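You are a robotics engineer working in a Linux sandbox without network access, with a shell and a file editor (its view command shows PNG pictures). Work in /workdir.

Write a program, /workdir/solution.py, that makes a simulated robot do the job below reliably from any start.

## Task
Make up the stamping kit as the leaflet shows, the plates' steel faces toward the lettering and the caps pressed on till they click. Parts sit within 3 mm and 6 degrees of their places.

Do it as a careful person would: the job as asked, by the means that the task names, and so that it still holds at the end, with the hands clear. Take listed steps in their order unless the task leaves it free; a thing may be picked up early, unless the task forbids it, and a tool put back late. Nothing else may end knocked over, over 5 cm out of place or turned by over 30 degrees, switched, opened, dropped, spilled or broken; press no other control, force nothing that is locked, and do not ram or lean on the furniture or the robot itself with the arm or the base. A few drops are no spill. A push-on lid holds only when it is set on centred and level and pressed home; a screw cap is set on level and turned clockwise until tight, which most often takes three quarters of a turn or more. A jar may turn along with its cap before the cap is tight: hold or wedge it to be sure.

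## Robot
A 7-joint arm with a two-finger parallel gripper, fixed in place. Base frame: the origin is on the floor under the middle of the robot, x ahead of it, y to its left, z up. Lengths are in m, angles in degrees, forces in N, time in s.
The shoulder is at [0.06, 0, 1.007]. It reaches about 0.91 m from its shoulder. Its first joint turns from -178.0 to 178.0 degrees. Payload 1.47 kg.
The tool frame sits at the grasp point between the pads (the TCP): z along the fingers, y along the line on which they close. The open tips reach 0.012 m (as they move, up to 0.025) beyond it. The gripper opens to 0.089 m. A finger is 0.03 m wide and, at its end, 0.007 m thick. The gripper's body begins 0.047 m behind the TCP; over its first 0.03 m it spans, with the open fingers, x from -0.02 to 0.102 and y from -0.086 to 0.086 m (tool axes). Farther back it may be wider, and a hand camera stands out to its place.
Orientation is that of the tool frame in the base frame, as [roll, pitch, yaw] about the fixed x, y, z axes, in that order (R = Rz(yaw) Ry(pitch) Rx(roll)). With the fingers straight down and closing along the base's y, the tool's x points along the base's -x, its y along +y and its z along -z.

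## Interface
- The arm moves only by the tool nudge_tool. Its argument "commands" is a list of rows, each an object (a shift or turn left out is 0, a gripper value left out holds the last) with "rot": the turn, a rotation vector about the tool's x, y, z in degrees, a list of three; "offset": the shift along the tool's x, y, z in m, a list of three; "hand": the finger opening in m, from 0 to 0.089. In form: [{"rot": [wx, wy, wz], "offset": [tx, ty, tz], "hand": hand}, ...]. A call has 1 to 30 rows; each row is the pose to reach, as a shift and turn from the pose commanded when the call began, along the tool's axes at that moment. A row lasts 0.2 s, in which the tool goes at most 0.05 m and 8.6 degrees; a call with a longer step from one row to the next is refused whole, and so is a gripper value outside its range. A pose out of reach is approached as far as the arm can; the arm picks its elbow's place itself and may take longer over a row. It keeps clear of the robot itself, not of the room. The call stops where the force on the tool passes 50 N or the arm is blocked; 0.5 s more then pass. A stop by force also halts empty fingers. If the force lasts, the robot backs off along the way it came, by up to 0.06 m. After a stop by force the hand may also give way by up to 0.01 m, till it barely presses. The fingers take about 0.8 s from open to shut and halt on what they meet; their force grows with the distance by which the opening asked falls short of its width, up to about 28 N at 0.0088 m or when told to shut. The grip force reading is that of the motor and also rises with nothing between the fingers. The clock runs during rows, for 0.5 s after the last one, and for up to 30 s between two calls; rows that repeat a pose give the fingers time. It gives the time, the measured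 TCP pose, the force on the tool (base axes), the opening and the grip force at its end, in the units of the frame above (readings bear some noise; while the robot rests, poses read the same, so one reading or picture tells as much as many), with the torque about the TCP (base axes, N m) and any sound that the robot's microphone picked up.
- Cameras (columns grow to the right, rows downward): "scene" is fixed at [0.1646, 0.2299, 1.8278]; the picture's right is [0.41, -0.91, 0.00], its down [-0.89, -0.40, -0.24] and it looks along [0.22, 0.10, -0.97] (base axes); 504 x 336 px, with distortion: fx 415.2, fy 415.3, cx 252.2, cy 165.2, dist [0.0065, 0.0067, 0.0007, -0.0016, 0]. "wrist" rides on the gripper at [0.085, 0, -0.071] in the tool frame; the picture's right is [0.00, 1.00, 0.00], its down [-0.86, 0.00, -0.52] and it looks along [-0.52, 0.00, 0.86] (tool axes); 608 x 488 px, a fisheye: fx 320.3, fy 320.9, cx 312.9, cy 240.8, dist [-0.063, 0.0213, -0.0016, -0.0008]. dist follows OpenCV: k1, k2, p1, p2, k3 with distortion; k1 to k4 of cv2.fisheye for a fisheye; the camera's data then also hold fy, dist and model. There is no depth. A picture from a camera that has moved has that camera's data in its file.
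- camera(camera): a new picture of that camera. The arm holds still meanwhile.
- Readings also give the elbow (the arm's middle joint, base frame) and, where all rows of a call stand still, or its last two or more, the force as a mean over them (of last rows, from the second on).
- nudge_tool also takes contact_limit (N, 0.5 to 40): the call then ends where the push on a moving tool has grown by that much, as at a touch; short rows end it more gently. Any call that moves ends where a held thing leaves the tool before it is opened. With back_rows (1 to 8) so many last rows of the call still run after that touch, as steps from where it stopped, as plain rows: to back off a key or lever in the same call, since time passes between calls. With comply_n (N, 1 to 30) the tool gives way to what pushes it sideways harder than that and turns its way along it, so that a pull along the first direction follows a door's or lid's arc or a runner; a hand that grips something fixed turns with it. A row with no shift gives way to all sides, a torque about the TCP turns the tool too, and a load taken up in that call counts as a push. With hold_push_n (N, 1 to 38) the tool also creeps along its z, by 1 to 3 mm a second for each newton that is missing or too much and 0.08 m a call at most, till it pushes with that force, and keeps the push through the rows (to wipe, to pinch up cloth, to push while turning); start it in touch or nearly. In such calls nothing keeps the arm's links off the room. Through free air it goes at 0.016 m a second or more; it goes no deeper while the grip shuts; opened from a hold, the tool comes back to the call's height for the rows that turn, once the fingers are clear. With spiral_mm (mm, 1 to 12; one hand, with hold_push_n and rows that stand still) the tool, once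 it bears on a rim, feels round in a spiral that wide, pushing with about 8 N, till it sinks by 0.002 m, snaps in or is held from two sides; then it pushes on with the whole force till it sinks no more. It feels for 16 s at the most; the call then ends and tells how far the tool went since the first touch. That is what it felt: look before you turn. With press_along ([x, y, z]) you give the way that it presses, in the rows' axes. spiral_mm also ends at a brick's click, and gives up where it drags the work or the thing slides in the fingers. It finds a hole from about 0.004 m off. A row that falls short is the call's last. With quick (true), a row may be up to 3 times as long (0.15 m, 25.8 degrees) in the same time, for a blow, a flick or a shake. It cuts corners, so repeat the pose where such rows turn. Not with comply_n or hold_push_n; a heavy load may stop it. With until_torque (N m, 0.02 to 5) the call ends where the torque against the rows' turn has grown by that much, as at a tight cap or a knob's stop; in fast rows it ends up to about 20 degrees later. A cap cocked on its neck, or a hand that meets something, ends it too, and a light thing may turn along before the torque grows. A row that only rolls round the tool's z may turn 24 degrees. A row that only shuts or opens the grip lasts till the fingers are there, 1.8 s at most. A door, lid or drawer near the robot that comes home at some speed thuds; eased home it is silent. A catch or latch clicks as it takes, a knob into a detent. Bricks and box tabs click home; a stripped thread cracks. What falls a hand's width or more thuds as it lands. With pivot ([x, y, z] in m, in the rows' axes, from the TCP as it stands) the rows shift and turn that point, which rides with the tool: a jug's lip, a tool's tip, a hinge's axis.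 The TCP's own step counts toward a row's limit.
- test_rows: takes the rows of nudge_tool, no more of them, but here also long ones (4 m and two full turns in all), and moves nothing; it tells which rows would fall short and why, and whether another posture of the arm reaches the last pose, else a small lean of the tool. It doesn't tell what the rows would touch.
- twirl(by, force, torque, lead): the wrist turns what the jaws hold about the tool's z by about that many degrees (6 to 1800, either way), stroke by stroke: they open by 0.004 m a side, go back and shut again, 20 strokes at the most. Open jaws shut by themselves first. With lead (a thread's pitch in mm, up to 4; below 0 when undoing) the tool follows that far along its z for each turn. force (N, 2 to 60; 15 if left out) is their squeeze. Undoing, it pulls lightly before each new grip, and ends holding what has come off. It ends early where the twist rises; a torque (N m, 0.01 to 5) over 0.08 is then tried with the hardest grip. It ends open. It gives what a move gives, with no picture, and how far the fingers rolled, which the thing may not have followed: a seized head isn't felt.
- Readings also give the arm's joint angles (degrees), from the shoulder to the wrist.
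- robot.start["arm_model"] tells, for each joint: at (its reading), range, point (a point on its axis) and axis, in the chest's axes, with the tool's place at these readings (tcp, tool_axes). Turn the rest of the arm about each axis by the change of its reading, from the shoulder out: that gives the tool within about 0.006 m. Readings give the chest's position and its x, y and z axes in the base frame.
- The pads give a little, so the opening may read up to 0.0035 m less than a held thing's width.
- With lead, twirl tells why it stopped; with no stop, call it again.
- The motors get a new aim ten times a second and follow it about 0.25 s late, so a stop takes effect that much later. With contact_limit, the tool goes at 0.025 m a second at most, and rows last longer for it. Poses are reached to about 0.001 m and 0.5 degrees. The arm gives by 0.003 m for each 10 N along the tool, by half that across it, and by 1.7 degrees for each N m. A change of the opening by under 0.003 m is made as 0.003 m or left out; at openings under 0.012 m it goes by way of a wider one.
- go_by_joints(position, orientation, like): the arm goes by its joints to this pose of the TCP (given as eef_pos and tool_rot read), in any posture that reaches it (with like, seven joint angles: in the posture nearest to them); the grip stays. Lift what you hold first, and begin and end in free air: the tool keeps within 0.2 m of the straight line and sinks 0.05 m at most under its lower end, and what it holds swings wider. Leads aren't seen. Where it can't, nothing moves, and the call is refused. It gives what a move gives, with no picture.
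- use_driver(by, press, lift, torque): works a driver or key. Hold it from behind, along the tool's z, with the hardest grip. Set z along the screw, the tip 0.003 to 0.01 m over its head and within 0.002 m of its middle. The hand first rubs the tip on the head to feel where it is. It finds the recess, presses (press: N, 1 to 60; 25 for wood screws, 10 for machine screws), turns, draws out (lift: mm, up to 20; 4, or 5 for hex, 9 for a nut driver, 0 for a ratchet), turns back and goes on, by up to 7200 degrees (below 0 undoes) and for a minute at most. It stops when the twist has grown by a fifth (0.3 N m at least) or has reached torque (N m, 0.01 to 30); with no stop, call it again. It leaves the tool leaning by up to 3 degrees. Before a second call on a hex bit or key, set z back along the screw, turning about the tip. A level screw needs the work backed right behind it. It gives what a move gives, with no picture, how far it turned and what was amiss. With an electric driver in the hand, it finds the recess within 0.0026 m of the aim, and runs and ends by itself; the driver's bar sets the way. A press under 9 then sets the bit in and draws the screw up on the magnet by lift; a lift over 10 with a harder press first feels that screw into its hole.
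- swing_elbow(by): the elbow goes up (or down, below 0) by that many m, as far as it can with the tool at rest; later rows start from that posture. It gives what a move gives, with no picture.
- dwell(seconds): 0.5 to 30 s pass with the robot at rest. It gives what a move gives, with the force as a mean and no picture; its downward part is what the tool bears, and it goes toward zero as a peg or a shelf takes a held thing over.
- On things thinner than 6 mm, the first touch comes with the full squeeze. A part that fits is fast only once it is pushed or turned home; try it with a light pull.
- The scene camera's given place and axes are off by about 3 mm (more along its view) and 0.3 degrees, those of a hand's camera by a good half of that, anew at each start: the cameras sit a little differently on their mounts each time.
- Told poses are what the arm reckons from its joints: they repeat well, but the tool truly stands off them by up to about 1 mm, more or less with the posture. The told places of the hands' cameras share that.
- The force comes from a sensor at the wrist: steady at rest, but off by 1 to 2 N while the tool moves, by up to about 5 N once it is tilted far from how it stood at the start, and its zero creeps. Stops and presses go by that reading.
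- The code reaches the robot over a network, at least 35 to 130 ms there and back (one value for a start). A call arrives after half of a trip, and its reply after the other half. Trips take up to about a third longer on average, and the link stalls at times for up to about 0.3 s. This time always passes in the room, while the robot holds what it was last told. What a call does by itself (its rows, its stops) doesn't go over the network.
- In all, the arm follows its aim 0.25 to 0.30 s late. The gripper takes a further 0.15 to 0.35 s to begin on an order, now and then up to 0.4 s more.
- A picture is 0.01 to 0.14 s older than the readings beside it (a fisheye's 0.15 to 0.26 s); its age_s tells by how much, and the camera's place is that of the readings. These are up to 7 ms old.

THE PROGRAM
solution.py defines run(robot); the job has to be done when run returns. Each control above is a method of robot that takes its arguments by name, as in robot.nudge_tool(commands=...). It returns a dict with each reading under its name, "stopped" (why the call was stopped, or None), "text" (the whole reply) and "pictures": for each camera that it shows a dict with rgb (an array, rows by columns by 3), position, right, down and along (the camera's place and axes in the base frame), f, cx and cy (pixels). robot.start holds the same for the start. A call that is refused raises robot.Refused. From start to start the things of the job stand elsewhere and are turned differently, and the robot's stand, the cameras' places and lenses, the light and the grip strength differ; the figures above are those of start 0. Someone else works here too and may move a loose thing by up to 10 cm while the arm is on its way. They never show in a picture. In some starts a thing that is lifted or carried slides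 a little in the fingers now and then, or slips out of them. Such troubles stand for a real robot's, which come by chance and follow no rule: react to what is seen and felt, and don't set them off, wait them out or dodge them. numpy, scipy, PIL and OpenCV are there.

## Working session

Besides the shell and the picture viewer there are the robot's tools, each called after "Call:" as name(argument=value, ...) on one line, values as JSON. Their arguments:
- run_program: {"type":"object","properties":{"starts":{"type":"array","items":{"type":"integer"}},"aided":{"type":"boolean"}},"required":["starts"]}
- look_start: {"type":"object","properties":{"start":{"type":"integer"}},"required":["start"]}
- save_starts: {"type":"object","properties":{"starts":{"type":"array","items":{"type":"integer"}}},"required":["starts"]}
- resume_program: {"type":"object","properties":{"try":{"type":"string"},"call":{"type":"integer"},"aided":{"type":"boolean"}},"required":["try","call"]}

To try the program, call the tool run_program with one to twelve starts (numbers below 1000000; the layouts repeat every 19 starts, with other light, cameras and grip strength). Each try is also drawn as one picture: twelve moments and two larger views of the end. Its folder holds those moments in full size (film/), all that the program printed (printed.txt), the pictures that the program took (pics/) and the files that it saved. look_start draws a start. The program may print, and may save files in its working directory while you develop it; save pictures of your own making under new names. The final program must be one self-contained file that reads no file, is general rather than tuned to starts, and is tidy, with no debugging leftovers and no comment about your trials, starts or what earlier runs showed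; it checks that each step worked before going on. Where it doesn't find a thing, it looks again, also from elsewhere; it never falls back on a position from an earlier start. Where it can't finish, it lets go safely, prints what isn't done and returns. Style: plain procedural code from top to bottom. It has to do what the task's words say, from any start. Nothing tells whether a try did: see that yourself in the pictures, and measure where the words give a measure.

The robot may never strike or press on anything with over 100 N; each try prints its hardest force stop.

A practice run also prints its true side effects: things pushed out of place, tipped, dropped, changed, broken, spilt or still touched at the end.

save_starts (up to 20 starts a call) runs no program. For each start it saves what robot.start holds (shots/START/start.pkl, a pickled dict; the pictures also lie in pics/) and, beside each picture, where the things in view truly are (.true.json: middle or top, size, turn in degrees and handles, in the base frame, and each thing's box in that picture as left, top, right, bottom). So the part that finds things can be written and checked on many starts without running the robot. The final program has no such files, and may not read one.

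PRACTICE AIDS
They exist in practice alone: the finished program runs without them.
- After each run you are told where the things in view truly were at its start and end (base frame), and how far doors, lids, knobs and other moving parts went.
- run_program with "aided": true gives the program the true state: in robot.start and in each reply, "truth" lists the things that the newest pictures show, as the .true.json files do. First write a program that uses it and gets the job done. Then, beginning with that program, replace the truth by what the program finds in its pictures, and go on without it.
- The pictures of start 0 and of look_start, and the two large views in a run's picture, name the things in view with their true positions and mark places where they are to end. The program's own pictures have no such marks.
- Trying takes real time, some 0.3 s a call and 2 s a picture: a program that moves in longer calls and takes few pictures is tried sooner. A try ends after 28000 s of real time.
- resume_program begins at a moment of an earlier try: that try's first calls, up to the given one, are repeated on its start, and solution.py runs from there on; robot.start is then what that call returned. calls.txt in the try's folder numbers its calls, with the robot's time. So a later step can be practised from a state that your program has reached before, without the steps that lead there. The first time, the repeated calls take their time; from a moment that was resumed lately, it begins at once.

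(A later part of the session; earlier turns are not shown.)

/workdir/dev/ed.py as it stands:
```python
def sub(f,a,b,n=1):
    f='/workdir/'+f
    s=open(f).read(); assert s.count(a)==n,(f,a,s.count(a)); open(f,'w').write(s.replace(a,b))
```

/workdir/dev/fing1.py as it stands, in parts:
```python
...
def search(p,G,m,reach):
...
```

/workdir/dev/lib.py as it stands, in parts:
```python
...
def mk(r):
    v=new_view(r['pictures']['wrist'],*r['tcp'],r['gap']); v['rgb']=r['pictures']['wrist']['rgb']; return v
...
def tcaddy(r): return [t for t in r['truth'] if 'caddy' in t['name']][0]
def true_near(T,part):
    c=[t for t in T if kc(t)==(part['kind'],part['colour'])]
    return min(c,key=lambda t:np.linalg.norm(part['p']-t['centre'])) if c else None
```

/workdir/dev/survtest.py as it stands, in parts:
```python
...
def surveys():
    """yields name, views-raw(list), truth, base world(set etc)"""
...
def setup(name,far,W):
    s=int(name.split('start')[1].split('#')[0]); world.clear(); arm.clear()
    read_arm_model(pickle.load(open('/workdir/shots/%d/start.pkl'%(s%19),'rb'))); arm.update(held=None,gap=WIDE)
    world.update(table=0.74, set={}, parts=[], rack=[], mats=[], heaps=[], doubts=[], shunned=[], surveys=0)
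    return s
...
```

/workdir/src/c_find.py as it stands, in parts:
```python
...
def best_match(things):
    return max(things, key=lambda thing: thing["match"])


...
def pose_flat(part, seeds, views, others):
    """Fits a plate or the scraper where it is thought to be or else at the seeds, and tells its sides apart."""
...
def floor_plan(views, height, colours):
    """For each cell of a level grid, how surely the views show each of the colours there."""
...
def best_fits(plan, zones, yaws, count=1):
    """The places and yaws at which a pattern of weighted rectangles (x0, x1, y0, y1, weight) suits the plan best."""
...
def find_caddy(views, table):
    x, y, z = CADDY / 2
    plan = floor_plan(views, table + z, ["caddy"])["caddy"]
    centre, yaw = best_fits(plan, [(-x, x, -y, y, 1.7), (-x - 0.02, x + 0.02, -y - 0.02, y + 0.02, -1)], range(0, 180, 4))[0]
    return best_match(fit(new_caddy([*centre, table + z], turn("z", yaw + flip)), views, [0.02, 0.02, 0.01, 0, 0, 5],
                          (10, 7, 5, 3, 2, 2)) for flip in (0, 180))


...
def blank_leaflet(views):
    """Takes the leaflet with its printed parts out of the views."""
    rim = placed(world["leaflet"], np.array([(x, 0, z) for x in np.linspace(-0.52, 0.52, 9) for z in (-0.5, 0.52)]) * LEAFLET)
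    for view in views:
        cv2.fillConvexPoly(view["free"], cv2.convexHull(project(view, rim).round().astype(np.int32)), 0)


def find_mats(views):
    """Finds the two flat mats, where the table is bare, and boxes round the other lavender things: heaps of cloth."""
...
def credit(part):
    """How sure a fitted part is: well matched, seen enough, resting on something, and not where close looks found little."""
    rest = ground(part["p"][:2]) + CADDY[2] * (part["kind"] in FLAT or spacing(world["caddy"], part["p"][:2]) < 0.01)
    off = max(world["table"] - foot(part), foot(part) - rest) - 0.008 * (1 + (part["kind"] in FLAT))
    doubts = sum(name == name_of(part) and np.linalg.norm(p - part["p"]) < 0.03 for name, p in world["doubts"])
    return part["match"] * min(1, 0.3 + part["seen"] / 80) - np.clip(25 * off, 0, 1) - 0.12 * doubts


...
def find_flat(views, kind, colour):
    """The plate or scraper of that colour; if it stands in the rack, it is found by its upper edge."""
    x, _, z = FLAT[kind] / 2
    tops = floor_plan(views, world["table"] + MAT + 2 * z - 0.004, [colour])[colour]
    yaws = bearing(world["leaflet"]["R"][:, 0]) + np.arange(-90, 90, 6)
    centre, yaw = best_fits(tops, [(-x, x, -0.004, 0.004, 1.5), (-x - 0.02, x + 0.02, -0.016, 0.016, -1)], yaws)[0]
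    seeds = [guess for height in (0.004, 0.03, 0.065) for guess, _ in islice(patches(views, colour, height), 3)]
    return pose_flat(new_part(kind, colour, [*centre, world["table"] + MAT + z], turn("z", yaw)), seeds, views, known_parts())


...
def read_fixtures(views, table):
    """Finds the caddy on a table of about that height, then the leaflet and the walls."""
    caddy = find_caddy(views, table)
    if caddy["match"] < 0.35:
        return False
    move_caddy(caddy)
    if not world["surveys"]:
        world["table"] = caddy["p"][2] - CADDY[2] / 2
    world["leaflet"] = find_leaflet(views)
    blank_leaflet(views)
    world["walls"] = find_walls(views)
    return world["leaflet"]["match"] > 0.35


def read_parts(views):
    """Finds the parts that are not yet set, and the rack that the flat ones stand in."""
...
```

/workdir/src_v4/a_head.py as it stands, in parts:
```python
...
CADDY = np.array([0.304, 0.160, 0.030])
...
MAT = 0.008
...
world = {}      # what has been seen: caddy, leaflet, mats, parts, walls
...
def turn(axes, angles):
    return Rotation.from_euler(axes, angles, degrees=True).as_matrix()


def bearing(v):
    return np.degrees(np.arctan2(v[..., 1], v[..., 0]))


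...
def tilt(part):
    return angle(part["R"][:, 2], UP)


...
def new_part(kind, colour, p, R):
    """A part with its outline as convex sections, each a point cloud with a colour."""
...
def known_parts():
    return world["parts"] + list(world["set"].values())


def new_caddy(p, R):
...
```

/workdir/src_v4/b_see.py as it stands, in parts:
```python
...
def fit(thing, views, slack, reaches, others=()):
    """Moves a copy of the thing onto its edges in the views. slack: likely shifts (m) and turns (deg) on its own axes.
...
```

```bash
cd /workdir; ls runs | tail -8; cat dev/tr.sh; cat dev/exp_drop2.py; cat dev/exp_drop3.py; W=170 dev/tr.sh 025_start147 '/step 16/,0' | head -60
```

```text
024_start124
024_start125
025_start133
025_start138
025_start142
025_start143
025_start144
025_start147
#!/bin/bash
# tr.sh run_glob awk_range
cut -c1-${W:-175} /workdir/runs/$1/trace.txt | sed -E 's/ +/ /g; s/0\.0419+6?/0.042/; s/mean force: \[[^]]*\]//; s/the tool went since the first touch/went/; s/true tilt/tt/g' | awk "$2"

# ---- experiment: whole job, with parts let fall on their way
RNG=np.random.default_rng(int(time.time()*1e3)%100000)
DROP=dict(left=None)
real_step=do_step
def do_step(k):
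    p=PFLAT if k>12 else PROUND
    DROP['left']=(int(RNG.integers(4,14)) if RNG.random()<.7 else int(RNG.integers(14,26))) if RNG.random()<p and k not in DROP else None
    DROP[k]=1
    return real_step(k)
real_nudge=nudge
def nudge(rows,**o):
    if DROP['left'] is not None and arm['held'] and not o and rows[-1]:
        n=DROP['left']
        if len(rows)<n: DROP['left']-=len(rows)
        else:
            DROP['left']=None; w=arm['width']; n=max(n-2,1)
            real_nudge(rows[:n-1]+[dict(r,hand=min(w+.008,.089)) for r in (rows+rows[-1:]*3)[n-1:n+2]]); say('DROPPED',arm['p']*1e3); DEV['brief'].append('DROP')
            real_nudge([{}]*3); real_nudge([{'hand':0.0}]); real_nudge([{}]*5); arm['stopped']='dropped'
            return
    real_nudge(rows,**o)
PFLAT,PROUND=.6,.1

# ---- experiment: flats only, let fall on their way; a lying one is dragged once
ONLY=[13,14,15,16]; DEV['cap']=2200
PFLAT=.45
step2=real_step
def real_step(k):
    global PFLAT
    PFLAT=1 if k==15 else .4
    return step2(k) if k in ONLY else True
real_plan=plan_flat
def plan_flat(part,k):
    o=real_plan(part,k)
    if tilt(part)>55 and abs(part['R'][2,1])>.7 and ('drag',k) not in DROP and RNG.random()<.6:
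        DROP['drag',k]=1; part['tries']=2; return NO_PLAN
    return o
1405.0 === step 16 ('scraper', 'orange') call 818
1418.2 examine True orange scraper [0.203 0.543 0.773] tilt 0 m 0.93 n 83 | err [-0.6 -0.1 -0.1] tt 0 dyaw -0
1418.2 plan 4.0 ('head 135 tilt 0', 'open 0.017 w 0.002', False, 'head 135 tilt 0')
1426.0 drift [ 0. -0. 0.]
1434.0 pick True gap 0.0019 orange scraper [0.204 0.544 0.813] tilt 1 m 0.93 n 83 | err [ 0. -0.3 -0.2] tt 0 dyaw -0
1438.1 aim True caddy m 0.66 err [-0.1 -0.6 0.2] dyaw 0.4 held orange scraper [0.285 0.376 0.822] tilt 0 m 0.93 n 83 | err [0.2 0.4 0.1] tt 1 dyaw 0
1442.2 call 839 {'contact_limit': 2.5} z 0.8226 F [-0.2, -0.3, 0.7] touch
1443.5 feel [ 0. -0. -0.1]
1448.6 DROPPED [293.7 384.5 835.1]
1454.1 insert False
1492.3 SURVEY False mount [-0. -0.5 -5.1 -1.7 0.2 -0.7] caddy m 0.66 err [-0.4 -0.5 -0.2] dyaw 0.4 leaflet 0.93 mats 2 heaps 1 parts 1 set 16
1492.3 orange scraper [0.203 0.543 0.773] tilt 0 m 0.93 n 83 | err [-90.6 157.9 -6.1] tt 0 dyaw -0
1520.3 examine False orange scraper [0.203 0.543 0.773] tilt 0 m 0.93 n 83 | err [-90.6 157.9 -6.1] tt 0 dyaw -0
1554.5 SURVEY False mount [-0. -0.5 -5.1 -1.7 0.2 -0.7] caddy m 0.66 err [-0.4 -0.5 -0.2] dyaw 0.4 leaflet 0.93 mats 2 heaps 1 parts 1 set 16
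1554.5 orange scraper [0.203 0.543 0.773] tilt 0 m 0.93 n 83 | err [-90.6 157.9 -6.1] tt 0 dyaw -0
1582.2 examine False orange scraper [0.203 0.543 0.773] tilt 0 m 0.93 n 83 | err [-90.6 157.9 -6.1] tt 0 dyaw -0
1616.5 SURVEY False mount [-0. -0.5 -5.1 -1.7 0.2 -0.7] caddy m 0.66 err [-0.4 -0.5 -0.2] dyaw 0.4 leaflet 0.93 mats 2 heaps 1 parts 1 set 16
1616.5 orange scraper [0.203 0.543 0.773] tilt 0 m 0.93 n 83 | err [-90.6 157.9 -6.1] tt 0 dyaw -0
1643.5 examine False orange scraper [0.203 0.543 0.773] tilt 0 m 0.93 n 83 | err [-90.6 157.9 -6.1] tt 0 dyaw -0
1677.8 SURVEY False mount [-0. -0.5 -5.1 -1.7 0.2 -0.7] caddy m 0.66 err [-0.4 -0.5 -0.2] dyaw 0.4 leaflet 0.93 mats 2 heaps 1 parts 1 set 16
1677.8 orange scraper [0.203 0.543 0.773] tilt 0 m 0.93 n 83 | err [-90.6 157.9 -6.1] tt 0 dyaw -0
1706.5 examine False orange scraper [0.203 0.543 0.773] tilt 0 m 0.93 n 83 | err [-90.6 157.9 -6.1] tt 0 dyaw -0
1726.0 inspect 15
1726.0 === step 14 ('plate', 'gold') call 998
1760.6 SURVEY False mount [-0. -0.5 -5.1 -1.7 0.2 -0.7] caddy m 0.43 err [-0.6 -0.1 -0.2] dyaw 0.5 leaflet 0.93 mats 2 heaps 1 parts 2 set 15
1760.6 orange scraper [0.203 0.543 0.773] tilt 0 m 0.93 n 83 | err [-90.6 157.9 -6.1] tt 0 dyaw -0
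1776.9 examine True gold plate [0.357 0.429 0.791] tilt 4 m 0.87 n 125 | err [-0.3 0.5 0.3] tt 3 dyaw 0
1776.9 plan 7.7 ('head 135 tilt 4', 'open 0.012 w 0.003', False, 'head 135 tilt 0')
1785.4 drift [ 0.2 -0.2 -0. ]
1794.7 pick True gap 0.0029 gold plate [0.355 0.428 0.831] tilt 0 m 0.87 n 125 | err [-0.2 0.4 -0.5] tt 0 dyaw 0
1797.5 aim True caddy m 0.46 err [ 0.1 -0.8 0.2] dyaw 0.4 held gold plate [0.348 0.419 0.835] tilt 0 m 0.87 n 125 | err [-0.1 -0.4 -0.8] tt 0 dyaw -0
1801.6 call 1045 {'contact_limit': 2.5} z 0.8467 F [-0.4, 0.1, -0.2] touch
1802.8 feel [ 0. -0. 0.5]
1811.8 call 1052 {'contact_limit': 2.5} z 0.8355 F [-0.3, -0.4, 0.1] touch
1814.1 call 1053 {'hold_push_n': 4.5} z 0.8355 F [0.4, -0.9, 4.0] 
1818.0 confirm gold plate [0.357 0.427 0.791] tilt 0 m 0.87 n 65 | err [ 2.2 -1.4 -0.2] tt 0 dyaw -1
1818.0 insert True
1818.0 === step 16 ('scraper', 'orange') call 1057
1841.7 examine False orange scraper [0.203 0.543 0.773] tilt 0 m 0.93 n 83 | err [-90.6 157.9 -6.1] tt 0 dyaw -0
1875.3 SURVEY False mount [-0. -0.5 -5.1 -1.7 0.2 -0.7] caddy m 0.46 err [-0.6 -0.5 -0.2] dyaw 0.4 leaflet 0.93 mats 2 heaps 1 parts 1 set 16
1875.3 orange scraper [0.203 0.543 0.773] tilt 0 m 0.93 n 83 | err [-90.6 157.9 -6.1] tt 0 dyaw -0
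1902.9 examine False orange scraper [0.203 0.543 0.773] tilt 0 m 0.93 n 83 | err [-90.6 157.9 -6.1] tt 0 dyaw -0
1937.5 SURVEY False mount [-0. -0.5 -5.1 -1.7 0.2 -0.7] caddy m 0.46 err [-0.6 -0.5 -0.2] dyaw 0.4 leaflet 0.93 mats 2 heaps 1 parts 1 set 16
1937.5 orange scraper [0.203 0.543 0.773] tilt 0 m 0.93 n 83 | err [-90.6 157.9 -6.1] tt 0 dyaw -0
1966.0 examine False orange scraper [0.203 0.543 0.773] tilt 0 m 0.93 n 83 | err [-90.6 157.9 -6.1] tt 0 dyaw -0
1985.8 swing_to True
2006.2 SURVEY False mount [-0. -0.5 -5.1 -1.7 0.2 -0.7] caddy m 0.46 err [-0.6 -0.5 -0.2] dyaw 0.4 leaflet 0.93 mats 2 heaps 1 parts 1 set 16
2006.2 orange scraper [0.203 0.543 0.773] tilt 0 m 0.93 n 83 | err [-90.6 157.9 -6.1] tt 0 dyaw -0
2034.2 examine False orange scraper [0.203 0.543 0.773] tilt 0 m 0.93 n 83 | err [-90.6 157.9 -6.1] tt 0 dyaw -0
2041.8 S17 |5 stage |7 push |8 push |12 HEARD(thud) DROP notravel noinsert S17 |13 STOP(stopped in row 5: the hel) nopick S17 DROP nopick S17 |15 HEARD(thud) DROP notrav
2041.8 final 0 barrel [-0.1 -1. 0. ] 0 0
2041.8 final 1 barrel [-0.8 -1. 0. ] 0 0
2041.8 final 2 barrel [-0.6 -0.3 0. ] 0 0
2041.8 final 3 head [-0.1 -1. 0. ] 0 0
2041.8 final 4 head [-0.8 0.4 0. ] 0 0
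2041.8 final 5 head [0.2 0.4 0. ] 0 0
2041.8 final 8 cap [-0.6 -0.3 0. ] 0 0
2041.8 final 9 polish [ 1.4 -0.4 0. ] 0 0
2041.8 final 10 polish [0.6 0.3 0. ] 0 0
2041.8 final 11 polish [-0.1 1. 0. ] 0 0
```

```bash
cd /workdir; sed -n 95,205p src/b_see.py; cat dev/lib.py; cat dev/reg.py; grep -c "SURVEY False" runs/02*/trace.txt | grep -v ":0"
```

```text
        return [(placed(thing, thing["edges"][0]), thing["edges"][1] @ thing["R"].T, "dark")]
    loops, edges = hulls(view, thing), []
    for k, (loop, colour) in enumerate(loops):
        way = np.roll(loop, -1, 0) - loop
        counts = np.ceil(np.linalg.norm(way, axis=1) / (0.004 if colour != "caddy" else 0.008)).astype(int)
        side = np.repeat(np.arange(len(loop)), counts)
        share = (np.arange(len(side)) - (np.cumsum(counts) - counts)[side] + 0.5) / counts[side]
        points, keep = loop[side] + share[:, None] * way[side], np.ones(len(side), bool)
        for j, (other, other_colour) in enumerate(loops):
            if "kind" in thing and (j < k or (j > k and other_colour == colour)):
                walls = unit(np.cross(other - view["eye"], np.roll(other, -1, 0) - other))
                keep &= ((points - view["eye"]) @ walls.T).min(1) < -0.0001
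        edges.append((points[keep], unit(way[side][keep]), colour))
    return edges


def find_edges(view, points, ways, colour, reach):
    """Searches across each edge point; gives pixels per metre along the search, the edge's offset and its weight."""
    pixels = project(view, points + 1e-4 * np.vstack([np.zeros(3), np.eye(3)])[:, None])
    slope = (pixels[1:] - pixels[0]).transpose(1, 2, 0) / 1e-4
    along = unit((slope @ ways[..., None])[..., 0])
    outward = along[:, ::-1] * [1, -1]
    steps = np.arange(-reach - 3, reach + 3.1, 0.5)
    line = pixels[0][:, None] + steps[:, None] * outward[:, None]
    image = (sample(view["image"], line + 0.7 * along[:, None]) + sample(view["image"], line - 0.7 * along[:, None])) / 2
    jump = image[:, 8:-4] - image[:, 4:-8]
    level = (image[:, 8:-4, 0] + image[:, 4:-8, 0]) / 2 + 30
    if colour == "dark":
        strength, fitting = np.maximum(jump[..., 0], 0), np.ones_like(level)
    else:
        own, ground = (ndimage.uniform_filter1d(sample(view["is"][name], line), 5, axis=1) for name in (colour, "ground"))
        strength = np.linalg.norm(jump, axis=2)
        fitting = own[:, 2:-10] - own[:, 10:-2]
        fitting += (ground[:, 10:-2] - ground[:, 2:-10]) * (0.1 + 0.4 * abs(own[:, :-12]) ** 0.25)
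        fitting = np.clip(fitting + 0.1, 0.02, 1)
    steps, rows = steps[6:-6], np.arange(len(points))
    merit = np.sqrt(strength / level) * fitting * (1 - 0.3 * (steps / reach) ** 2)
    best = np.clip(merit.argmax(1), 2, len(steps) - 3)
    best += strength[rows[:, None], best[:, None] + [-1, 0, 1]].argmax(1) - 1
    a, b, c = strength[rows[:, None], best[:, None] + [-1, 0, 1]].T
    offset = steps[best] + 0.5 * np.clip(0.5 * (a - c) / np.minimum(a - 2 * b + c, -1e-6), -1, 1)
    weight = np.clip(b / level[rows, best] / 0.12 - 0.2, 0, 1) * np.minimum(2 * fitting[rows, best], 1)
    return (outward[:, None] @ slope)[:, 0], offset, weight, sample(view["free"], pixels[0]) > 0.99


def measure(view, thing, reach, others=()):
    """A row for each visible edge point of a thing: the point, the pixels per metre across it, its offset and weight."""
    rows = [np.zeros((0, 8))]
    for points, ways, colour in outline(view, thing):
        if len(points):
            slope, offset, weight, free = find_edges(view, points, ways, colour, reach)
            rows.append(np.c_[points, slope, offset, weight][(free | ("edges" in thing)) & ~hidden(points, view["eye"], others)])
    return np.vstack(rows)


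def solve(slopes, offsets, weights, spreads, x, reach):
    """The step from x that best explains the offsets, with little regard for those that don't agree with the rest."""
    stiffness, step = 1 / (spreads + 1e-7) ** 2, np.zeros(len(x))
    for scale in (0.6, 0.4, 0.25, 0.2):
        weight = weights / (1 + ((offsets - slopes @ step) / (scale * reach + 0.2)) ** 2)
        step = np.linalg.solve(slopes.T * weight @ slopes + np.diag(stiffness), slopes.T * weight @ offsets - stiffness * x)
    return step


def fit(thing, views, slack, reaches, others=()):
    """Moves a copy of the thing onto its edges in the views. slack: likely shifts (m) and turns (deg) on its own axes.

    The copy's "match" is the share of its visible outline that lies on an edge, "seen" the count of visible points."""
    moved, x = dict(thing), np.zeros(6)
    for reach in reaches:
        rows = np.vstack([measure(view, moved, reach, others) for view in views])
        if len(rows) < 8:
            return dict(moved, match=0.0, seen=0)
        slopes = np.c_[rows[:, 3:6] @ thing["R"], np.cross(rows[:, :3] - moved["p"], rows[:, 3:6]) @ thing["R"]]
        step = solve(slopes, rows[:, 6], rows[:, 7], slack * np.repeat([1, np.pi / 180], 3), x, reach)
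        x += step
        moved.update(p=thing["p"] + thing["R"] @ x[:3], R=thing["R"] @ Rotation.from_rotvec(x[3:]).as_matrix(),
                     match=np.mean(rows[:, 7] * np.exp(-((rows[:, 6] - slopes @ step) / (0.5 * reach)) ** 2)), seen=len(rows))
    return moved


def finger_edges():
    """Points along the outline of the open fingers, and their directions, in the tool frame."""
    g = WIDE / 2 - 0.0001
    lines = [((0.0101, g, 0.00844), (-0.0119, g, 0.00844)), ((-0.0145, g, 0.0045), (-0.0145, g, -0.0245)),
             ((0.0136, g + 0.0057, 0.00996), (0.0136, g + 0.0033, 0.00996)),
             ((0.0151, g + 0.0075, -0.0045), (0.0151, g + 0.0075, 0.0055)),
             ((0.0071, g + 0.0145, -0.0225), (0.0071, g + 0.0145, -0.0085))]
    points = np.vstack([np.linspace(a, b, 10) for a, b in lines])
    ways = -np.repeat([unit(np.subtract(b, a)) for a, b in lines], 10, 0)
    return np.vstack([points, points * [1, -1, 1]]), np.vstack([ways, ways * [-1, 1, -1]])


def calibrate(views, reaches, caddy=None):
    """Finds how the camera sits on the hand from the open fingers and, if given, the caddy, whose pose it refines."""
    spreads = np.r_[np.full(3, 0.0017), np.full(3, 0.003), np.ones(4)]
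    for reach in reaches:
        rows = []
        for view in views:
            fingers = {"p": view["p"], "R": view["R"], "edges": finger_edges()}
            for thing, weight in [(fingers, 15 / len(views))] + [(caddy, 1)] * bool(caddy):
                points, slope, offsets, weights = np.split(measure(view, thing, reach), [3, 6, 7], 1)
                own = np.c_[slope, np.cross(points - thing["p"], slope)[:, 2]] * (thing is caddy)
                rows.append(np.c_[-slope @ view["R"], np.cross(slope, points - view["eye"]) @ view["R"], own, offsets, weights * weight])
        rows = np.vstack(rows)
        step = solve(rows[:, :10], rows[:, 10], rows[:, 11], spreads, np.r_[world["mount"], np.zeros(4)], reach)
        world["mount"] = world["mount"] + step[:6]
        for view in views:
            remount(view)
        if caddy:
            caddy.update(p=caddy["p"] + step[6:9], R=turn("z", np.degrees(step[9])) @ caddy["R"])
import sys,glob,pickle,time; sys.path.insert(0,'/workdir/dev')
from mont import mont
exec(compile(''.join(open(f).read() for f in sorted(glob.glob('/workdir/src/*.py'))),'prog','exec'))
np.set_printoptions(suppress=True,linewidth=200,precision=2)
def logs(pat='00[78]_*',only=None):
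    for d in sorted(glob.glob('/workdir/runs/'+pat),key=lambda d:int(d.split('start')[1])):
        s=int(d.split('start')[1])
        if only and s not in only: continue
        L=pickle.load(open(d+'/log.pkl','rb')); world.clear()
        r=L[0][1]; world['mount'],m=calibrate(mk(r)); yield s,L[:-2],L[-2][1]
def mk(r):
    v=new_view(r['pictures']['wrist'],*r['tcp'],r['gap']); v['rgb']=r['pictures']['wrist']['rgb']; return v
PAL={'table':(200,160,100),'mat':(170,150,220),'caddy':(110,60,30),'black':(0,0,0),'grey':(120,120,120),'white':(255,255,255),'rose':(255,170,170),'pink':(255,0,160),'teal':(0,200,200),'purple':(120,0,200),'red':(255,0,0),'green':(0,200,0),'gold':(255,255,0),'blue':(0,0,255),'orange':(255,120,0)}
def labels(v):
    im=sum(v['is'][k][...,None]/255*np.array(c) for k,c in PAL.items())
    return np.clip(im*(.5+.5/255*v['free'][...,None]),0,255).astype(np.uint8)[...,::-1].copy()
def draw(v,things,centre=None,half=60,z=3,base=None):
    im=v['rgb'][...,::-1] if base is None else base
    c=project(v,centre).round() if centre is not None else None
    if c is None: o=np.zeros(2); im=cv2.resize(im,None,fx=z,fy=z,interpolation=cv2.INTER_CUBIC)
    else:
        o=c-half; im=cv2.warpAffine(im,np.float32([[z,0,(-o[0]+.5)*z-.5],[0,z,(-o[1]+.5)*z-.5]]),(2*half*z,2*half*z),flags=cv2.INTER_CUBIC)
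    for t in things:
        if 'sections' not in t and 'edges' not in t: t=dict(t,sections=[(corners(t['size']),'x')])
        for P,_,_ in outline(v,t):
            for u in (project(v,P)-o+.5)*z-.5: cv2.circle(im,(int(round(u[0])),int(round(u[1]))),1,(0,255,0),-1)
    return im
NAMES={'silicone head':('head','rose'),'stamper cap':('cap','white'),'plain scraper':('scraper','orange'),'yellow backed plate':('plate','gold')}
def kc(t):
    n=t['name']; return NAMES.get(n) or (n.split()[-1],n.split()[0])
def truepart(t): return new_part(*kc(t),t['centre'],turn('z',t['yaw']))
def runlogs(pat,only=None):
    """new-style logs: yields start, entries"""
    for d in sorted(glob.glob('/workdir/runs/'+pat),key=lambda d:int(d.split('start')[1])):
        s=int(d.split('start')[1])
        if only and s not in only: continue
        L=pickle.load(open(d+'/log.pkl','rb')); world.clear(); arm.clear()
        st=pickle.load(open('/workdir/shots/%d/start.pkl'%(s%19),'rb')); read_arm_model(st); arm.update(held=None,gap=WIDE)
        world.update(table=0.74, set={}, parts=[], rack=[], mats=[], heaps=[], doubts=[], missed=[], unsure=[], shunned=[], surveys=0)
        yield s,L
def tcaddy(r): return [t for t in r['truth'] if 'caddy' in t['name']][0]
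def true_near(T,part):
    c=[t for t in T if kc(t)==(part['kind'],part['colour'])]
    return min(c,key=lambda t:np.linalg.norm(part['p']-t['centre'])) if c else None
import os; os.environ['OMP_NUM_THREADS']=os.environ['OPENBLAS_NUM_THREADS']='1'
exec(open('/workdir/dev/survtest.py').read().split("if __name__")[0])
cv2.setNumThreads(1)
import re,multiprocessing as mp
def alltruth(rs):
    out=[]
    for r in rs[::-1]:
        for t in r['truth']:
            if kc(t)[0] in SEATING and all(kc(u)!=kc(t) or (kc(t)[0] in('head','cap') and np.linalg.norm(np.subtract(u['centre'],t['centre']))>.02) for u in out): out.append(t)
    return out
def one(a):
    name,far,near,T,W=a
    setup(name,far,W); world['mount']=np.zeros(6); world['shunned']=[]; t0=time.process_time()
    if name.endswith('#0'):
        world['gain']=W['gain']
        V=[mk(r) for r in far]; calibrate(V[:1],(12,8,5,3,2,2)); [remount(v) for v in V]
        ok=read_fixtures(V,.75) or read_fixtures(V,.74); find_mats(V); N=[mk(r) for r in near]; blank_leaflet(N); calibrate(V+N[:3],(4,3,2,2),world['caddy']); world['table']=world['caddy']['p'][2]-.015
    else:
        if len(W['mount'])!=6: return None
        world.update(W); world['parts']=[]; world['surveys']=2; world['rack']=[]
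        V=[mk(r) for r in far]; ok=read_fixtures(V,world['table']); find_mats(V); N=[mk(r) for r in near]; blank_leaflet(N)
    read_parts(V+N[:3])
    if len(known_parts())<17 and len(N)>3: read_parts(V+N)
    T=alltruth(far+near); bad=[]; errs=[]
    for p in world['parts']:
        t=true_near(T,p); e=np.linalg.norm(p['p']-t['centre'])*1e3 if t else 99
        if e>30 and p['kind']=='cap' and credit(p)>.6: continue
        if e>9: bad.append('%s %s %.0fmm c%.2f'%(p['colour'],p['kind'],e,credit(p)))
        else: errs.append(e)
    mats=' '.join('[%.2f %.2f m%.1f]'%(*m['p'][:2],m['match']) for m in world['mats'])
    return '%s ok%d n%d cad%.2f lf%.2f %s h%d mean%.1f mincred %.2f %s'%(name[4:],ok,len(known_parts()),world['caddy']['match'],world['leaflet']['match'],mats,len(world['heaps']),np.mean(errs),min(credit(p) for p in world['parts']),bad)
jobs=[a for a in surveys() if re.search(sys.argv[1],a[0]) and '#' in a[0]]
with mp.Pool(int(os.environ.get('J',2))) as P:
    for o in P.imap(one,jobs):
        if o: print(o,flush=True)
runs/023_start118/trace.txt:3
runs/025_start133/trace.txt:2
runs/025_start147/trace.txt:8
```

```bash
cd /workdir; cat dev/survtest.py | head -30; grep -B1 -A1 "SURVEY False" runs/023_start118/trace.txt runs/025_start133/trace.txt | cut -c1-220; nproc
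```

```text
exec(open('/workdir/dev/lib.py').read())
def surveys():
    """yields name, views-raw(list), truth, base world(set etc)"""
    for d in sorted(glob.glob('/workdir/runs/00[78]_*')):
        L=pickle.load(open(d+'/log.pkl','rb'))
        yield d.split('/')[-1],[r for tag,r in L if tag=='survey'][:8],[],L[-2][1],None
    for d in sorted(glob.glob('/workdir/runs/0[1-9][1-9]_*')+glob.glob('/workdir/runs/0[2-9]0_*')):
        try: L=pickle.load(open(d+'/log.pkl','rb'))
        except Exception: continue
        far,near,n=[],[],0
        for c,r in L:
            if c=='world':
                yield d.split('/')[-1]+'#%d'%n,far,near,(near or far)[-1]['truth'],r
                far,near,n=[],[],n+1
            elif c.endswith('survey'): far.append(r)
            elif c.endswith('survey/look_closely'): near.append(r)
def setup(name,far,W):
    s=int(name.split('start')[1].split('#')[0]); world.clear(); arm.clear()
    read_arm_model(pickle.load(open('/workdir/shots/%d/start.pkl'%(s%19),'rb'))); arm.update(held=None,gap=WIDE)
    world.update(table=0.74, set={}, parts=[], rack=[], mats=[], heaps=[], doubts=[], shunned=[], surveys=0)
    return s
if __name__=='__main__':
    n=0
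    for name,far,near,T,W in surveys():
        print(name,len(far),len(near),len(T),W and len(W['set']),[t['name'] for t in T if kc(t)[0] not in SEATING] if n<2 else ''); n+=1
runs/023_start118/trace.txt-1671.9   plan inf ('head -44 tilt 92', 'open 0.017 w 0.002', False, 'head -44 tilt 0')
runs/023_start118/trace.txt:1708.8   SURVEY False mount [ 0.6  1.6 -1.  -0.1  0.9  0.2] caddy m 0.44 err [ 0.2 -0.2 -0.5] dyaw 0.4 leaflet 0.94 mats 2 heaps 1 parts 1 set 16
runs/023_start118/trace.txt-1735.0   examine True orange scraper [0.465 0.251 0.771] tilt 91 m 0.75 n 166 | err [ 0.5 -0.3  0.3] true tilt 90 dyaw 0
--
runs/023_start118/trace.txt-2143.1   plan inf ('head -44 tilt 92', 'open 0.017 w 0.002', False, 'head -44 tilt 0')
runs/023_start118/trace.txt:2180.9   SURVEY False mount [ 0.6  1.6 -1.  -0.1  0.9  0.2] caddy m 0.43 err [ 0.3 -0.1 -0.5] dyaw 0.3 leaflet 0.94 mats 2 heaps 1 parts 1 set 16
runs/023_start118/trace.txt-2206.8   examine True orange scraper [0.465 0.251 0.771] tilt 92 m 0.73 n 168 | err [ 0.3 -0.3  0.5] true tilt 90 dyaw 0
--
runs/023_start118/trace.txt-2355.1   plan inf ('head -44 tilt 92', 'open 0.017 w 0.002', False, 'head -44 tilt 0')
runs/023_start118/trace.txt:2391.7   SURVEY False mount [ 0.6  1.6 -1.  -0.1  0.9  0.2] caddy m 0.43 err [ 0.2 -0.2 -0.5] dyaw 0.3 leaflet 0.93 mats 2 heaps 1 parts 1 set 16
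runs/023_start118/trace.txt-2417.4   examine True orange scraper [0.465 0.251 0.772] tilt 92 m 0.75 n 164 | err [ 0.5 -0.3  0.6] true tilt 90 dyaw 0
--
runs/025_start133/trace.txt-1652.1     swing_to True
runs/025_start133/trace.txt:1672.7   SURVEY False mount [-0.3  0.8 -5.  -0.8  3.2 -2.2] caddy m 0.60 err [ 0.  -0.3 -0.3] dyaw -0.4 leaflet 0.93 mats 2 heaps 1 parts 1 set 16
runs/025_start133/trace.txt-1672.7       orange scraper [0.274 0.542 0.773] tilt 1 m 0.88 n 85 | err [ -7.1 -36.5   9.9] true tilt 90 dyaw 1
--
runs/025_start133/trace.txt-1971.3   insert False
runs/025_start133/trace.txt:2005.6   SURVEY False mount [-0.3  0.8 -5.  -0.8  3.2 -2.2] caddy m 0.56 err [-0.3 -0.2 -0.3] dyaw -0.5 leaflet 0.93 mats 2 heaps 1 parts 1 set 16
runs/025_start133/trace.txt-2005.6       orange scraper [0.292 0.576 0.763] tilt 91 m 0.77 n 205 | err [-242.1  193.4  -30.8] true tilt 90 dyaw 28
2
```

```bash
cd /workdir; cat > dev/cadtest.py <<'E'
import os; os.environ['OMP_NUM_THREADS']=os.environ['OPENBLAS_NUM_THREADS']='1'
exec(open('/workdir/dev/survtest.py').read().split("if __name__")[0])
import re
def find_caddy2(views, table, others):
    x, y, z = CADDY / 2
    plan = floor_plan(views, table + z, ["caddy"])["caddy"]
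    centre, yaw = best_fits(plan, [(-x, x, -y, y, 1.7), (-x - 0.02, x + 0.02, -y - 0.02, y + 0.02, -1)], range(0, 180, 4))[0]
    return [fit(new_caddy([*centre, table + z], turn("z", yaw + flip)), views, [0.02, 0.02, 0.01, 0, 0, 5],
                          (10, 7, 5, 3, 2, 2),others) for flip in (0, 180)]
for name,far,near,T,W in surveys():
    if '#' not in name or not re.search(sys.argv[1],name) or len(W['set'])<int(sys.argv[2]) or len(W['mount'])!=6 or len(far)<3: continue
    setup(name,far,W); world.update(W); V=[mk(r) for r in far]; c=tcaddy(far[-1]); s=''
    for oth in ((),list(W['set'].values())):
        for f in find_caddy2(V,W['table'],oth): s+=' %.2f/%.0f/%.0f'%(f['match'],np.linalg.norm(f['p']-c['centre'])*1e3,(bearing(f['R'][:,0])-c['yaw']+180)%360-180)
        s+=' |'
    f=fit(W['caddy'],V,[0.02, 0.02, 0.01, 0, 0, 5],(10, 7, 5, 3, 2, 2),W['set'].values()); s+=' old %.2f/%.0f'%(f['match'],np.linalg.norm(f['p']-c['centre'])*1e3)
    print(name,len(far),len(W['set']),s,flush=True)
E
timeout 560 python3 dev/cadtest.py '^025|^020' 12
```

```text
020_start102#2 8 16  0.16/2/180 0.41/2/0 | 0.18/2/180 0.54/2/0 | old 0.55/2
020_start95#1 8 16  0.36/1/-0 0.18/1/180 | 0.54/1/-0 0.23/2/180 | old 0.54/1
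025_start133#2 8 14  0.54/1/-0 0.16/1/180 | 0.71/1/-0 0.18/1/180 | old 0.71/1
025_start133#3 8 14  0.53/1/-0 0.15/2/180 | 0.71/1/-0 0.17/1/180 | old 0.71/1
025_start133#4 8 16  0.35/1/-0 0.18/1/180 | 0.54/0/-0 0.23/1/179 | old 0.55/0
025_start133#5 8 16  0.38/1/-1 0.17/1/179 | 0.56/1/-1 0.20/2/179 | old 0.56/1
025_start133#6 8 16  0.37/1/-0 0.16/1/179 | 0.57/1/-1 0.19/2/179 | old 0.57/1
025_start133#7 8 16  0.33/1/-1 0.18/0/179 | 0.50/1/-0 0.20/1/179 | old 0.50/1
025_start133#8 8 16  0.36/0/-1 0.17/0/179 | 0.52/0/-1 0.19/3/179 | old 0.52/0
025_start133#9 8 16  0.37/1/-0 0.16/2/179 | 0.56/0/-1 0.19/2/179 | old 0.56/0
025_start133#10 8 16  0.35/1/-0 0.18/1/179 | 0.55/0/-0 0.22/1/179 | old 0.54/0
025_start133#11 8 16  0.38/1/-0 0.18/0/179 | 0.55/1/-1 0.20/2/179 | old 0.55/1
025_start133#12 8 16  0.37/1/-0 0.16/1/179 | 0.56/1/-0 0.19/2/179 | old 0.55/1
025_start138#6 8 13  0.18/1/-180 0.66/1/0 | 0.21/1/-180 0.81/1/0 | old 0.81/1
025_start138#7 8 13  0.18/1/-180 0.65/1/0 | 0.21/1/-180 0.79/1/0 | old 0.79/1
025_start138#8 8 14  0.16/2/-180 0.56/1/0 | 0.19/2/-179 0.71/1/0 | old 0.71/1
025_start138#9 8 14  0.17/1/-180 0.58/1/0 | 0.20/1/-180 0.74/1/0 | old 0.74/1
025_start138#10 8 16  0.16/2/-180 0.40/1/0 | 0.19/2/-180 0.58/1/0 | old 0.58/1
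025_start142#2 8 14  0.53/2/0 0.17/2/-180 | 0.71/2/0 0.18/3/-180 | old 0.71/2
025_start142#3 8 15  0.45/2/0 0.18/2/-180 | 0.63/2/0 0.21/3/-180 | old 0.63/2
025_start142#4 8 16  0.39/2/0 0.19/3/-180 | 0.57/2/0 0.23/3/-180 | old 0.57/2
025_start143#1 8 14  0.15/4/180 0.57/2/-0 | 0.18/4/-180 0.73/2/-0 | old 0.74/2
025_start143#2 8 16  0.15/4/179 0.40/1/-0 | 0.21/3/180 0.56/1/-0 | old 0.56/1
025_start144#3 8 14  0.17/1/-180 0.56/1/0 | 0.19/2/-180 0.74/1/0 | old 0.74/1
025_start144#4 8 15  0.18/2/180 0.46/1/-0 | 0.21/2/180 0.65/1/-0 | old 0.65/1
025_start144#5 8 15  0.18/2/180 0.42/1/0 | 0.20/3/180 0.55/1/0 | old 0.55/1
025_start144#6 8 16  0.18/2/180 0.41/1/0 | 0.22/2/180 0.60/1/-0 | old 0.60/1
025_start147#1 8 12  0.16/2/-180 0.65/2/0 | 0.16/2/-180 0.78/2/0 | old 0.78/2
025_start147#2 8 13  0.16/2/-179 0.61/2/0 | 0.16/2/-179 0.76/2/0 | old 0.76/2
025_start147#3 8 13  0.16/2/-179 0.62/2/0 | 0.16/2/-179 0.77/2/0 | old 0.77/2
025_start147#4 8 15  0.14/4/180 0.41/2/0 | 0.15/2/-180 0.54/2/0 | old 0.54/2
025_start147#5 8 16  0.15/3/180 0.31/3/1 | 0.15/2/180 0.37/2/1 | old 0.37/2
025_start147#6 8 16  0.16/5/180 0.30/3/1 | 0.16/2/180 0.36/2/1 | old 0.36/2
025_start147#7 8 16  0.15/3/180 0.31/3/1 | 0.15/2/-180 0.39/3/1 | old 0.39/3
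025_start147#8 8 16  0.15/4/180 0.30/3/1 | 0.16/2/180 0.37/3/1 | old 0.37/3
025_start147#9 8 15  0.15/5/180 0.30/3/1 | 0.16/6/-180 0.34/3/1 | old 0.34/3
025_start147#10 8 16  0.14/3/-180 0.30/3/1 | 0.15/2/-180 0.37/3/1 | old 0.37/3
025_start147#11 8 16  0.16/3/180 0.30/2/1 | 0.16/2/180 0.37/2/1 | old 0.37/2
025_start147#12 8 16  0.15/3/180 0.30/3/1 | 0.15/2/180 0.37/2/1 | old 0.37/2
```

```bash
cd /workdir; cp -r src src_v5; python3 - <<'E'
exec(open('/workdir/dev/ed.py').read())
sub('src/c_find.py','''    return best_match(fit(new_caddy([*centre, table + z], turn("z", yaw + flip)), views, [0.02, 0.02, 0.01, 0, 0, 5],
                          (10, 7, 5, 3, 2, 2)) for flip in (0, 180))''','''    return best_match(fit(new_caddy([*centre, table + z], turn("z", yaw + flip)), views, [0.02, 0.02, 0.01, 0, 0, 5],
                          (10, 7, 5, 3, 2, 2), world["set"].values()) for flip in (0, 180))''',1)
sub('src/c_find.py','''    if caddy["match"] < 0.35:
        return False''','''    if caddy["match"] < 0.35 - 0.007 * len(world["set"]):       # the parts that are set fill its holes
        return False''',1)
E
cat dev/ed.py; cat > dev/t147.py <<'E'
exec(open('/workdir/dev/survtest.py').read().split("if __name__")[0])
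import re
for name,far,near,T,W in surveys():
    if not re.search(sys.argv[1],name): continue
    setup(name,far,W); world.update(W); V=[mk(r) for r in far]
    ok=read_fixtures(V,world['table']); find_mats(V); N=[mk(r) for r in near]; blank_leaflet(N)
    read_parts(V+N[:3])
    print(name,ok,len(N),[(p['kind'],p['p'],round(tilt(p)),round(p['match'],2),round(credit(p),2),(p['p']-true_near(T,p)['centre'])*1e3) for p in world['parts']],flush=True)
E
python3 dev/t147.py '025_start147#[5-9]'
```

```text
def sub(f,a,b,n=1):
    f='/workdir/'+f
    s=open(f).read(); assert s.count(a)==n,(f,a,s.count(a)); open(f,'w').write(s.replace(a,b))
025_start147#5 True 0 [('scraper', array([0.29, 0.38, 0.79]), 3, np.float64(0.72), np.float64(0.72), array([ 0.23, -0.45,  7.15]))]
025_start147#6 True 0 [('scraper', array([0.29, 0.39, 0.78]), 3, np.float64(0.72), np.float64(0.72), array([0.8 , 0.01, 5.17]))]
025_start147#7 True 0 [('scraper', array([0.29, 0.38, 0.79]), 3, np.float64(0.7), np.float64(0.7), array([ 0.52, -0.75,  6.21]))]
025_start147#8 True 0 [('scraper', array([0.29, 0.38, 0.79]), 3, np.float64(0.72), np.float64(0.72), array([ 0.27, -0.58,  6.94]))]
025_start147#9 True 0 [('plate', array([0.36, 0.43, 0.79]), 3, np.float64(0.66), np.float64(0.66), array([0.08, 0.26, 2.34])), ('scraper', array([0.29, 0.38, 0.78]), 3, np.float64(0.7), np.float64(0.7), array([ 0.81, -0.3 ,  5.78]))]
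```

```bash
cd /workdir; python3 - <<'E'
exec(open('/workdir/dev/ed.py').read())
sub('src/c_find.py','''    return pose_flat(new_part(kind, colour, [*centre, world["table"] + MAT + z], turn("z", yaw)), seeds, views, known_parts())''','''    standing = new_part(kind, colour, [*centre, world["table"] + MAT + z], turn("z", yaw))
    return pose_flat(standing, seeds, views, known_parts() + [world["caddy"]])''',1)
E
python3 dev/t147.py '025_start147#[5-9]'; sed -n 1,60p src/d_plan.py
```

```text
025_start147#5 True 0 [('scraper', array([0.29, 0.38, 0.78]), 2, np.float64(0.82), np.float64(0.82), array([-0.01, -0.7 ,  1.79]))]
025_start147#6 True 0 [('scraper', array([0.29, 0.38, 0.78]), 1, np.float64(0.83), np.float64(0.83), array([ 0.46, -0.5 ,  2.19]))]
025_start147#7 True 0 [('scraper', array([0.29, 0.38, 0.78]), 0, np.float64(0.86), np.float64(0.86), array([ 0.51, -0.69,  2.2 ]))]
025_start147#8 True 0 [('scraper', array([0.29, 0.38, 0.78]), 1, np.float64(0.84), np.float64(0.84), array([ 0.3 , -0.62,  2.13]))]
025_start147#9 True 0 [('plate', array([0.36, 0.43, 0.79]), 3, np.float64(0.72), np.float64(0.72), array([0.65, 0.18, 2.  ])), ('scraper', array([0.29, 0.38, 0.78]), 1, np.float64(0.81), np.float64(0.81), array([ 0.53, -0.83,  2.66]))]


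# ---------------------------------------------------------------- planning

# A plan: its cost, the grasp (position, frame, opening, width), and the tool's last position (None: in the caddy) and frame.
NO_PLAN = (np.inf, None, None, None)
CRAMPED = 100           # the cost of a spot that is too narrow to put a part down on


def read_arm_model(start):
    model, axes, origin = start["arm_model"], np.array(start["chest axes"]), np.array(start["chest position"])
    arm.update(rest=np.array(model["at"]), pivots=model["point"] @ axes + origin, axes=unit(model["axis"] @ axes),
               rest_p=model["tcp"] @ axes + origin, rest_R=(model["tool_axes"] @ axes).T)
    arm["shoulder"] = arm["pivots"][1]


def forward(joints):
    """Tool positions and frames for rows of joint angles, with each joint's pivot and axis."""
    R, shift, pivots, axes = np.tile(np.eye(3), (len(joints), 1, 1)), 0.0, [], []
    for pivot, axis, change in zip(arm["pivots"], arm["axes"], np.radians(joints - arm["rest"]).T):
        pivots.append(R @ pivot + shift)
        axes.append(R @ axis)
        R = R @ Rotation.from_rotvec(change[:, None] * axis).as_matrix()
        shift = pivots[-1] - R @ pivot
    return R @ arm["rest_p"] + shift, R @ arm["rest_R"], np.stack(pivots, 1), np.stack(axes, 1)


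def postures(points, frames):
    """Joint angles with the elbow up for tool poses, and their strain: infinite where a pose is out of reach."""
    swing = bearing(points - 0.27 * frames[:, :, 2] - arm["shoulder"])
    heading = bearing(frames[:, :, 0] - frames[:, 2:, 0] * frames[:, :, 2] / (frames[:, 2:, 2] - 1))
    joints = np.tile([0.0, 0, 0, 100, 0, 80, 0], (len(points), 1))
    joints[:, 0], joints[:, 6] = swing, (swing - heading + 180) % 360 - 180
    for _ in range(14):
        p, R, pivots, axes = forward(joints)
        miss = np.c_[points - p, 0.3 * Rotation.from_matrix(frames @ R.transpose(0, 2, 1)).as_rotvec()]
        slopes = np.concatenate([np.cross(axes, p[:, None] - pivots), 0.3 * axes], 2)
        slopes[:, 2] = 0
        step = np.degrees(np.linalg.solve(slopes @ slopes.transpose(0, 2, 1) + 1e-4 * np.eye(7), slopes @ miss[..., None]))[..., 0]
        joints += step / np.maximum(1, abs(step).max(1, keepdims=True) / 20)
    joints[:, 6] = (joints[:, 6] + 180) % 360 - 180
    room = np.minimum(joints - JOINTS[0], JOINTS[1] - joints)
    reached = (room.min(1) > 0) & (np.linalg.norm(miss, axis=1) < 0.001) & (pivots[:, 5, 2] > world["table"] + 0.14)
    for missed_p, missed_R in world["missed"]:
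        reached &= (np.linalg.norm(points - missed_p, axis=1) > 0.06) | (np.linalg.norm(turn_between(missed_R, frames), axis=1) > 15)
    awkward = np.maximum(40 - joints[:, 5], abs(joints[:, 4]) - 80).clip(0, 40) ** 2 / 160     # the wrist is straight or turned over
    return joints, np.where(reached, 3 * np.exp(-abs(room) / 10).sum(1) + abs(joints[:, 6]) / 300 + awkward, np.inf)


def skin(thing, pitch):
    """Points on the faces of a thing's box, in slanted rows so that no thin plate fits between them."""
    steps = np.maximum(np.ceil(thing["size"] / pitch), 2).astype(int)
    points = combinations(*[np.linspace(-0.5, 0.5, count + 1) for count in steps]).T
    inner = abs(points) < 0.499
    points += 2 * inner * (np.sum(inner * points, 1, keepdims=True) - points) / steps
    return placed(thing, points[~inner.all(1)] * thing["size"])


def hand_points(gap):
    pieces = finger_blocks(gap) + [block(p, np.eye(3), size) for p, size in HAND]
```

```bash
cd /workdir; for d in runs/02[1-5]_*; do awk -v d=$(basename $d) '/=== step/{st=$4} /plan .*w 0\.0(50|74|80)/{pl=$0; getline a; getline b; getline c; getline e; getline f; s=a b c e f; ok=(s ~ /pick True/)?"OK":((s ~ /pick False/)?"fail":"?"); gsub(/ +/," ",pl); if (st>=13) print d, st, ok, substr(pl,1,110)}' $d/trace.txt; done | sed "s/[(',)]//g"
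```

```text
023_start114 13 OK 3829.2 plan 89.3 head 26 tilt 32 open 0.089 w 0.074 False head 140 tilt 58
023_start114 14 fail 4217.3 plan 86.1 head 18 tilt 20 open 0.089 w 0.074 False head -40 tilt 70
023_start114 14 OK 4344.5 plan 93.2 head 7 tilt 32 open 0.089 w 0.074 False head 140 tilt 58
023_start115 13 OK 3215.7 plan 59.9 head 72 tilt 32 open 0.089 w 0.074 False head -155 tilt 45
023_start115 13 OK 3334.2 plan 57.9 head 73 tilt 32 open 0.089 w 0.074 False head -155 tilt 45
023_start115 15 fail 3669.6 plan 79.8 head 94 tilt 20 open 0.089 w 0.074 False head -155 tilt 70
023_start115 15 OK 3823.9 plan 70.4 head -86 tilt 20 open 0.089 w 0.074 False head -155 tilt 70
023_start115 15 OK 4571.9 plan 63.7 head -13 tilt 20 open 0.089 w 0.074 False head -155 tilt 70
023_start115 15 OK 5088.4 plan 62.1 head 44 tilt 32 open 0.089 w 0.074 False head -155 tilt 58
023_start115 15 OK 5380.8 plan 62.2 head 31 tilt 20 open 0.089 w 0.074 False head -155 tilt 70
023_start115 15 fail 5539.8 plan 63.9 head -180 tilt 30 open 0.089 w 0.074 False head -155 tilt 70
023_start115 15 fail 5566.6 plan 63.9 head -180 tilt 29 open 0.089 w 0.074 False head -155 tilt 70
023_start115 15 fail 5601.8 plan 63.9 head -180 tilt 29 open 0.089 w 0.074 False head -155 tilt 70
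023_start115 15 fail 5637.9 plan 63.9 head -180 tilt 29 open 0.089 w 0.074 False head -155 tilt 70
023_start115 15 OK 8266.9 plan 65.4 head -180 tilt 20 open 0.089 w 0.074 False head -155 tilt 70
023_start115 15 OK 8442.0 plan 67.5 head 23 tilt 24 open 0.089 w 0.074 False head 25 tilt 58
024_start120 15 OK  606.0 plan 75.8 head -7 tilt 24 open 0.089 w 0.074 False head -153 tilt 70
024_start120 15 OK  714.1 plan 68.8 head -37 tilt 13 open 0.089 w 0.074 False head -153 tilt 70
024_start121 15 OK  545.7 plan 64.2 head 56 tilt 41 open 0.089 w 0.074 False head -1 tilt 45
024_start123 16 ?  620.1 plan 37.5 head -128 tilt 26 open 0.089 w 0.080 False head 124 tilt 45
024_start123 16 OK  784.0 plan 23.8 head 24 tilt 31 open 0.089 w 0.080 False head 124 tilt 45
024_start124 16 ?  552.8 plan 60.0 head -164 tilt 31 open 0.089 w 0.080 False head -45 tilt 58
024_start124 16 fail  675.9 plan 53.6 head -163 tilt 32 open 0.089 w 0.080 False head -45 tilt 58
024_start124 16 OK  791.2 plan 39.3 head -170 tilt 31 open 0.089 w 0.080 False head -45 tilt 58
024_start125 16 ?  675.1 plan 34.1 head -10 tilt 47 open 0.089 w 0.080 False head 83 tilt 32
025_start133 16 fail 1700.6 plan 43.5 head 45 tilt 46 open 0.089 w 0.080 False head -40 tilt 45
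025_start133 16 OK 1818.1 plan 49.9 head 45 tilt 46 open 0.089 w 0.080 False head -41 tilt 45
025_start133 16 OK 1938.1 plan 46.7 head 48 tilt 46 open 0.089 w 0.080 False head -40 tilt 45
025_start133 16 OK 2246.6 plan 75.2 head -71 tilt 54 open 0.065 w 0.050 [0.64 0.141 0.773] head 0 tilt 10
025_start133 16 fail 2315.2 plan 24.5 head 91 tilt 57 open 0.089 w 0.080 False head -40 tilt 32
025_start133 16 fail 2431.9 plan 24.6 head 101 tilt 58 open 0.089 w 0.080 False head -40 tilt 32
025_start133 16 fail 2545.4 plan 25.9 head -72 tilt 45 open 0.089 w 0.080 False head -40 tilt 45
025_start133 16 OK 2661.2 plan 65.1 head 9 tilt 13 open 0.065 w 0.050 [0.683 0.148 0.775] head 60 tilt 20
025_start133 16 fail 2722.4 plan 24.0 head -31 tilt 45 open 0.089 w 0.080 False head -41 tilt 45
025_start133 16 OK 2841.7 plan 25.0 head -39 tilt 44 open 0.089 w 0.080 False head -40 tilt 45
025_start143 16 OK 1311.6 plan 27.9 head 45 tilt 27 open 0.089 w 0.080 False head -45 tilt 45
025_start144 15 OK 1523.9 plan 101.2 head 100 tilt 32 open 0.089 w 0.074 False head -97 tilt 58
025_start144 16 OK 1851.3 plan 41.1 head 18 tilt 45 open 0.089 w 0.080 False head -97 tilt 45
```

```bash
cd /workdir; W=330 dev/tr.sh 025_start133 '/step 8/,/step 9/'; grep -h "hold_push_n" runs/02*/trace.txt | grep snap | sed -E "s/.*hold_push_n': ([0-9.]+).*/\1/" | sort -n | uniq -c; grep -h "snap" runs/02*/trace.txt | grep -v hold_push | head
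```

```text
 682.8 === step 8 ('cap', 'white') call 381
 707.4 examine True white cap [0.575 0.086 0.758] tilt 16 m 0.62 n 142 | err [-0.1 -0.1 -1.1] tt 18
 707.4 plan 5.4 ('head 15 tilt 8', 'open 0.051 w 0.036', [0.632, 0.137, 0.778], 'head 15 tilt 15')
 721.6 drift [-0. -0. 0.]
 730.6 pick True gap 0.0348 white cap [0.575 0.087 0.798] tilt 16 m 0.62 n 142 | err [-0.1 -0.5 1.8] tt 15
 737.1 call 405 {'contact_limit': 3} z 0.7775 F [-0.1, 0.5, 0.8] touch
 739.6 put_down held False white cap [0.628 0.136 0.761] tilt 0 m 0.62 n 142 | err [ 0.1 0.1 -1.1] tt 0
 751.5 examine True white cap [0.628 0.136 0.762] tilt 0 m 0.95 n 96 | err [ 0.5 0. -0.3] tt 0
 751.5 plan 6.6 ('head 13 tilt 0', 'open 0.051 w 0.036', False, 'head 50 tilt 0')
 762.2 drift [-0.1 -0.1 -0. ]
 770.5 pick True gap 0.0352 white cap [0.628 0.137 0.802] tilt 0 m 0.95 n 96 | err [ 0.4 -0. 0.9] tt 0
 775.2 aim True caddy m 0.82 err [-1.4 0.1 0.3] dyaw -0.5 held white cap [0.517 0.424 0.851] tilt 0 m 0.95 n 96 | err [-0.2 0.1 0.8] tt 0 || err [-0. -0. 0.3] tt 0
 783.3 call 434 {'contact_limit': 5} z 0.8200 F [0.0, 0.6, 1.0] touch
 786.9 confirm white cap [0.514 0.424 0.800] tilt 0 m 0.84 n 34 | err [-1.1 -1.4 -2.3] tt 0
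 786.9 insert True
 795.5 call 445 {'contact_limit': 4} z 0.8397 F [-0.1, 0.4, 1.2] touch
 804.0 call 450 {'hold_push_n': 32} z 0.8385 F [-1.8, -1.8, 4.9] snap  heard: snap stops so far: 1, the hardest at 50 N stopped in row 5: the force on the tool passed its limit at 50 N (the readings are from after the stop); the commanded pose is now the measured one
 805.3 press True
 805.3 === step 9 ('polish', 'white') call 451
     11 14
     22 20
     13 26
      5 32
```

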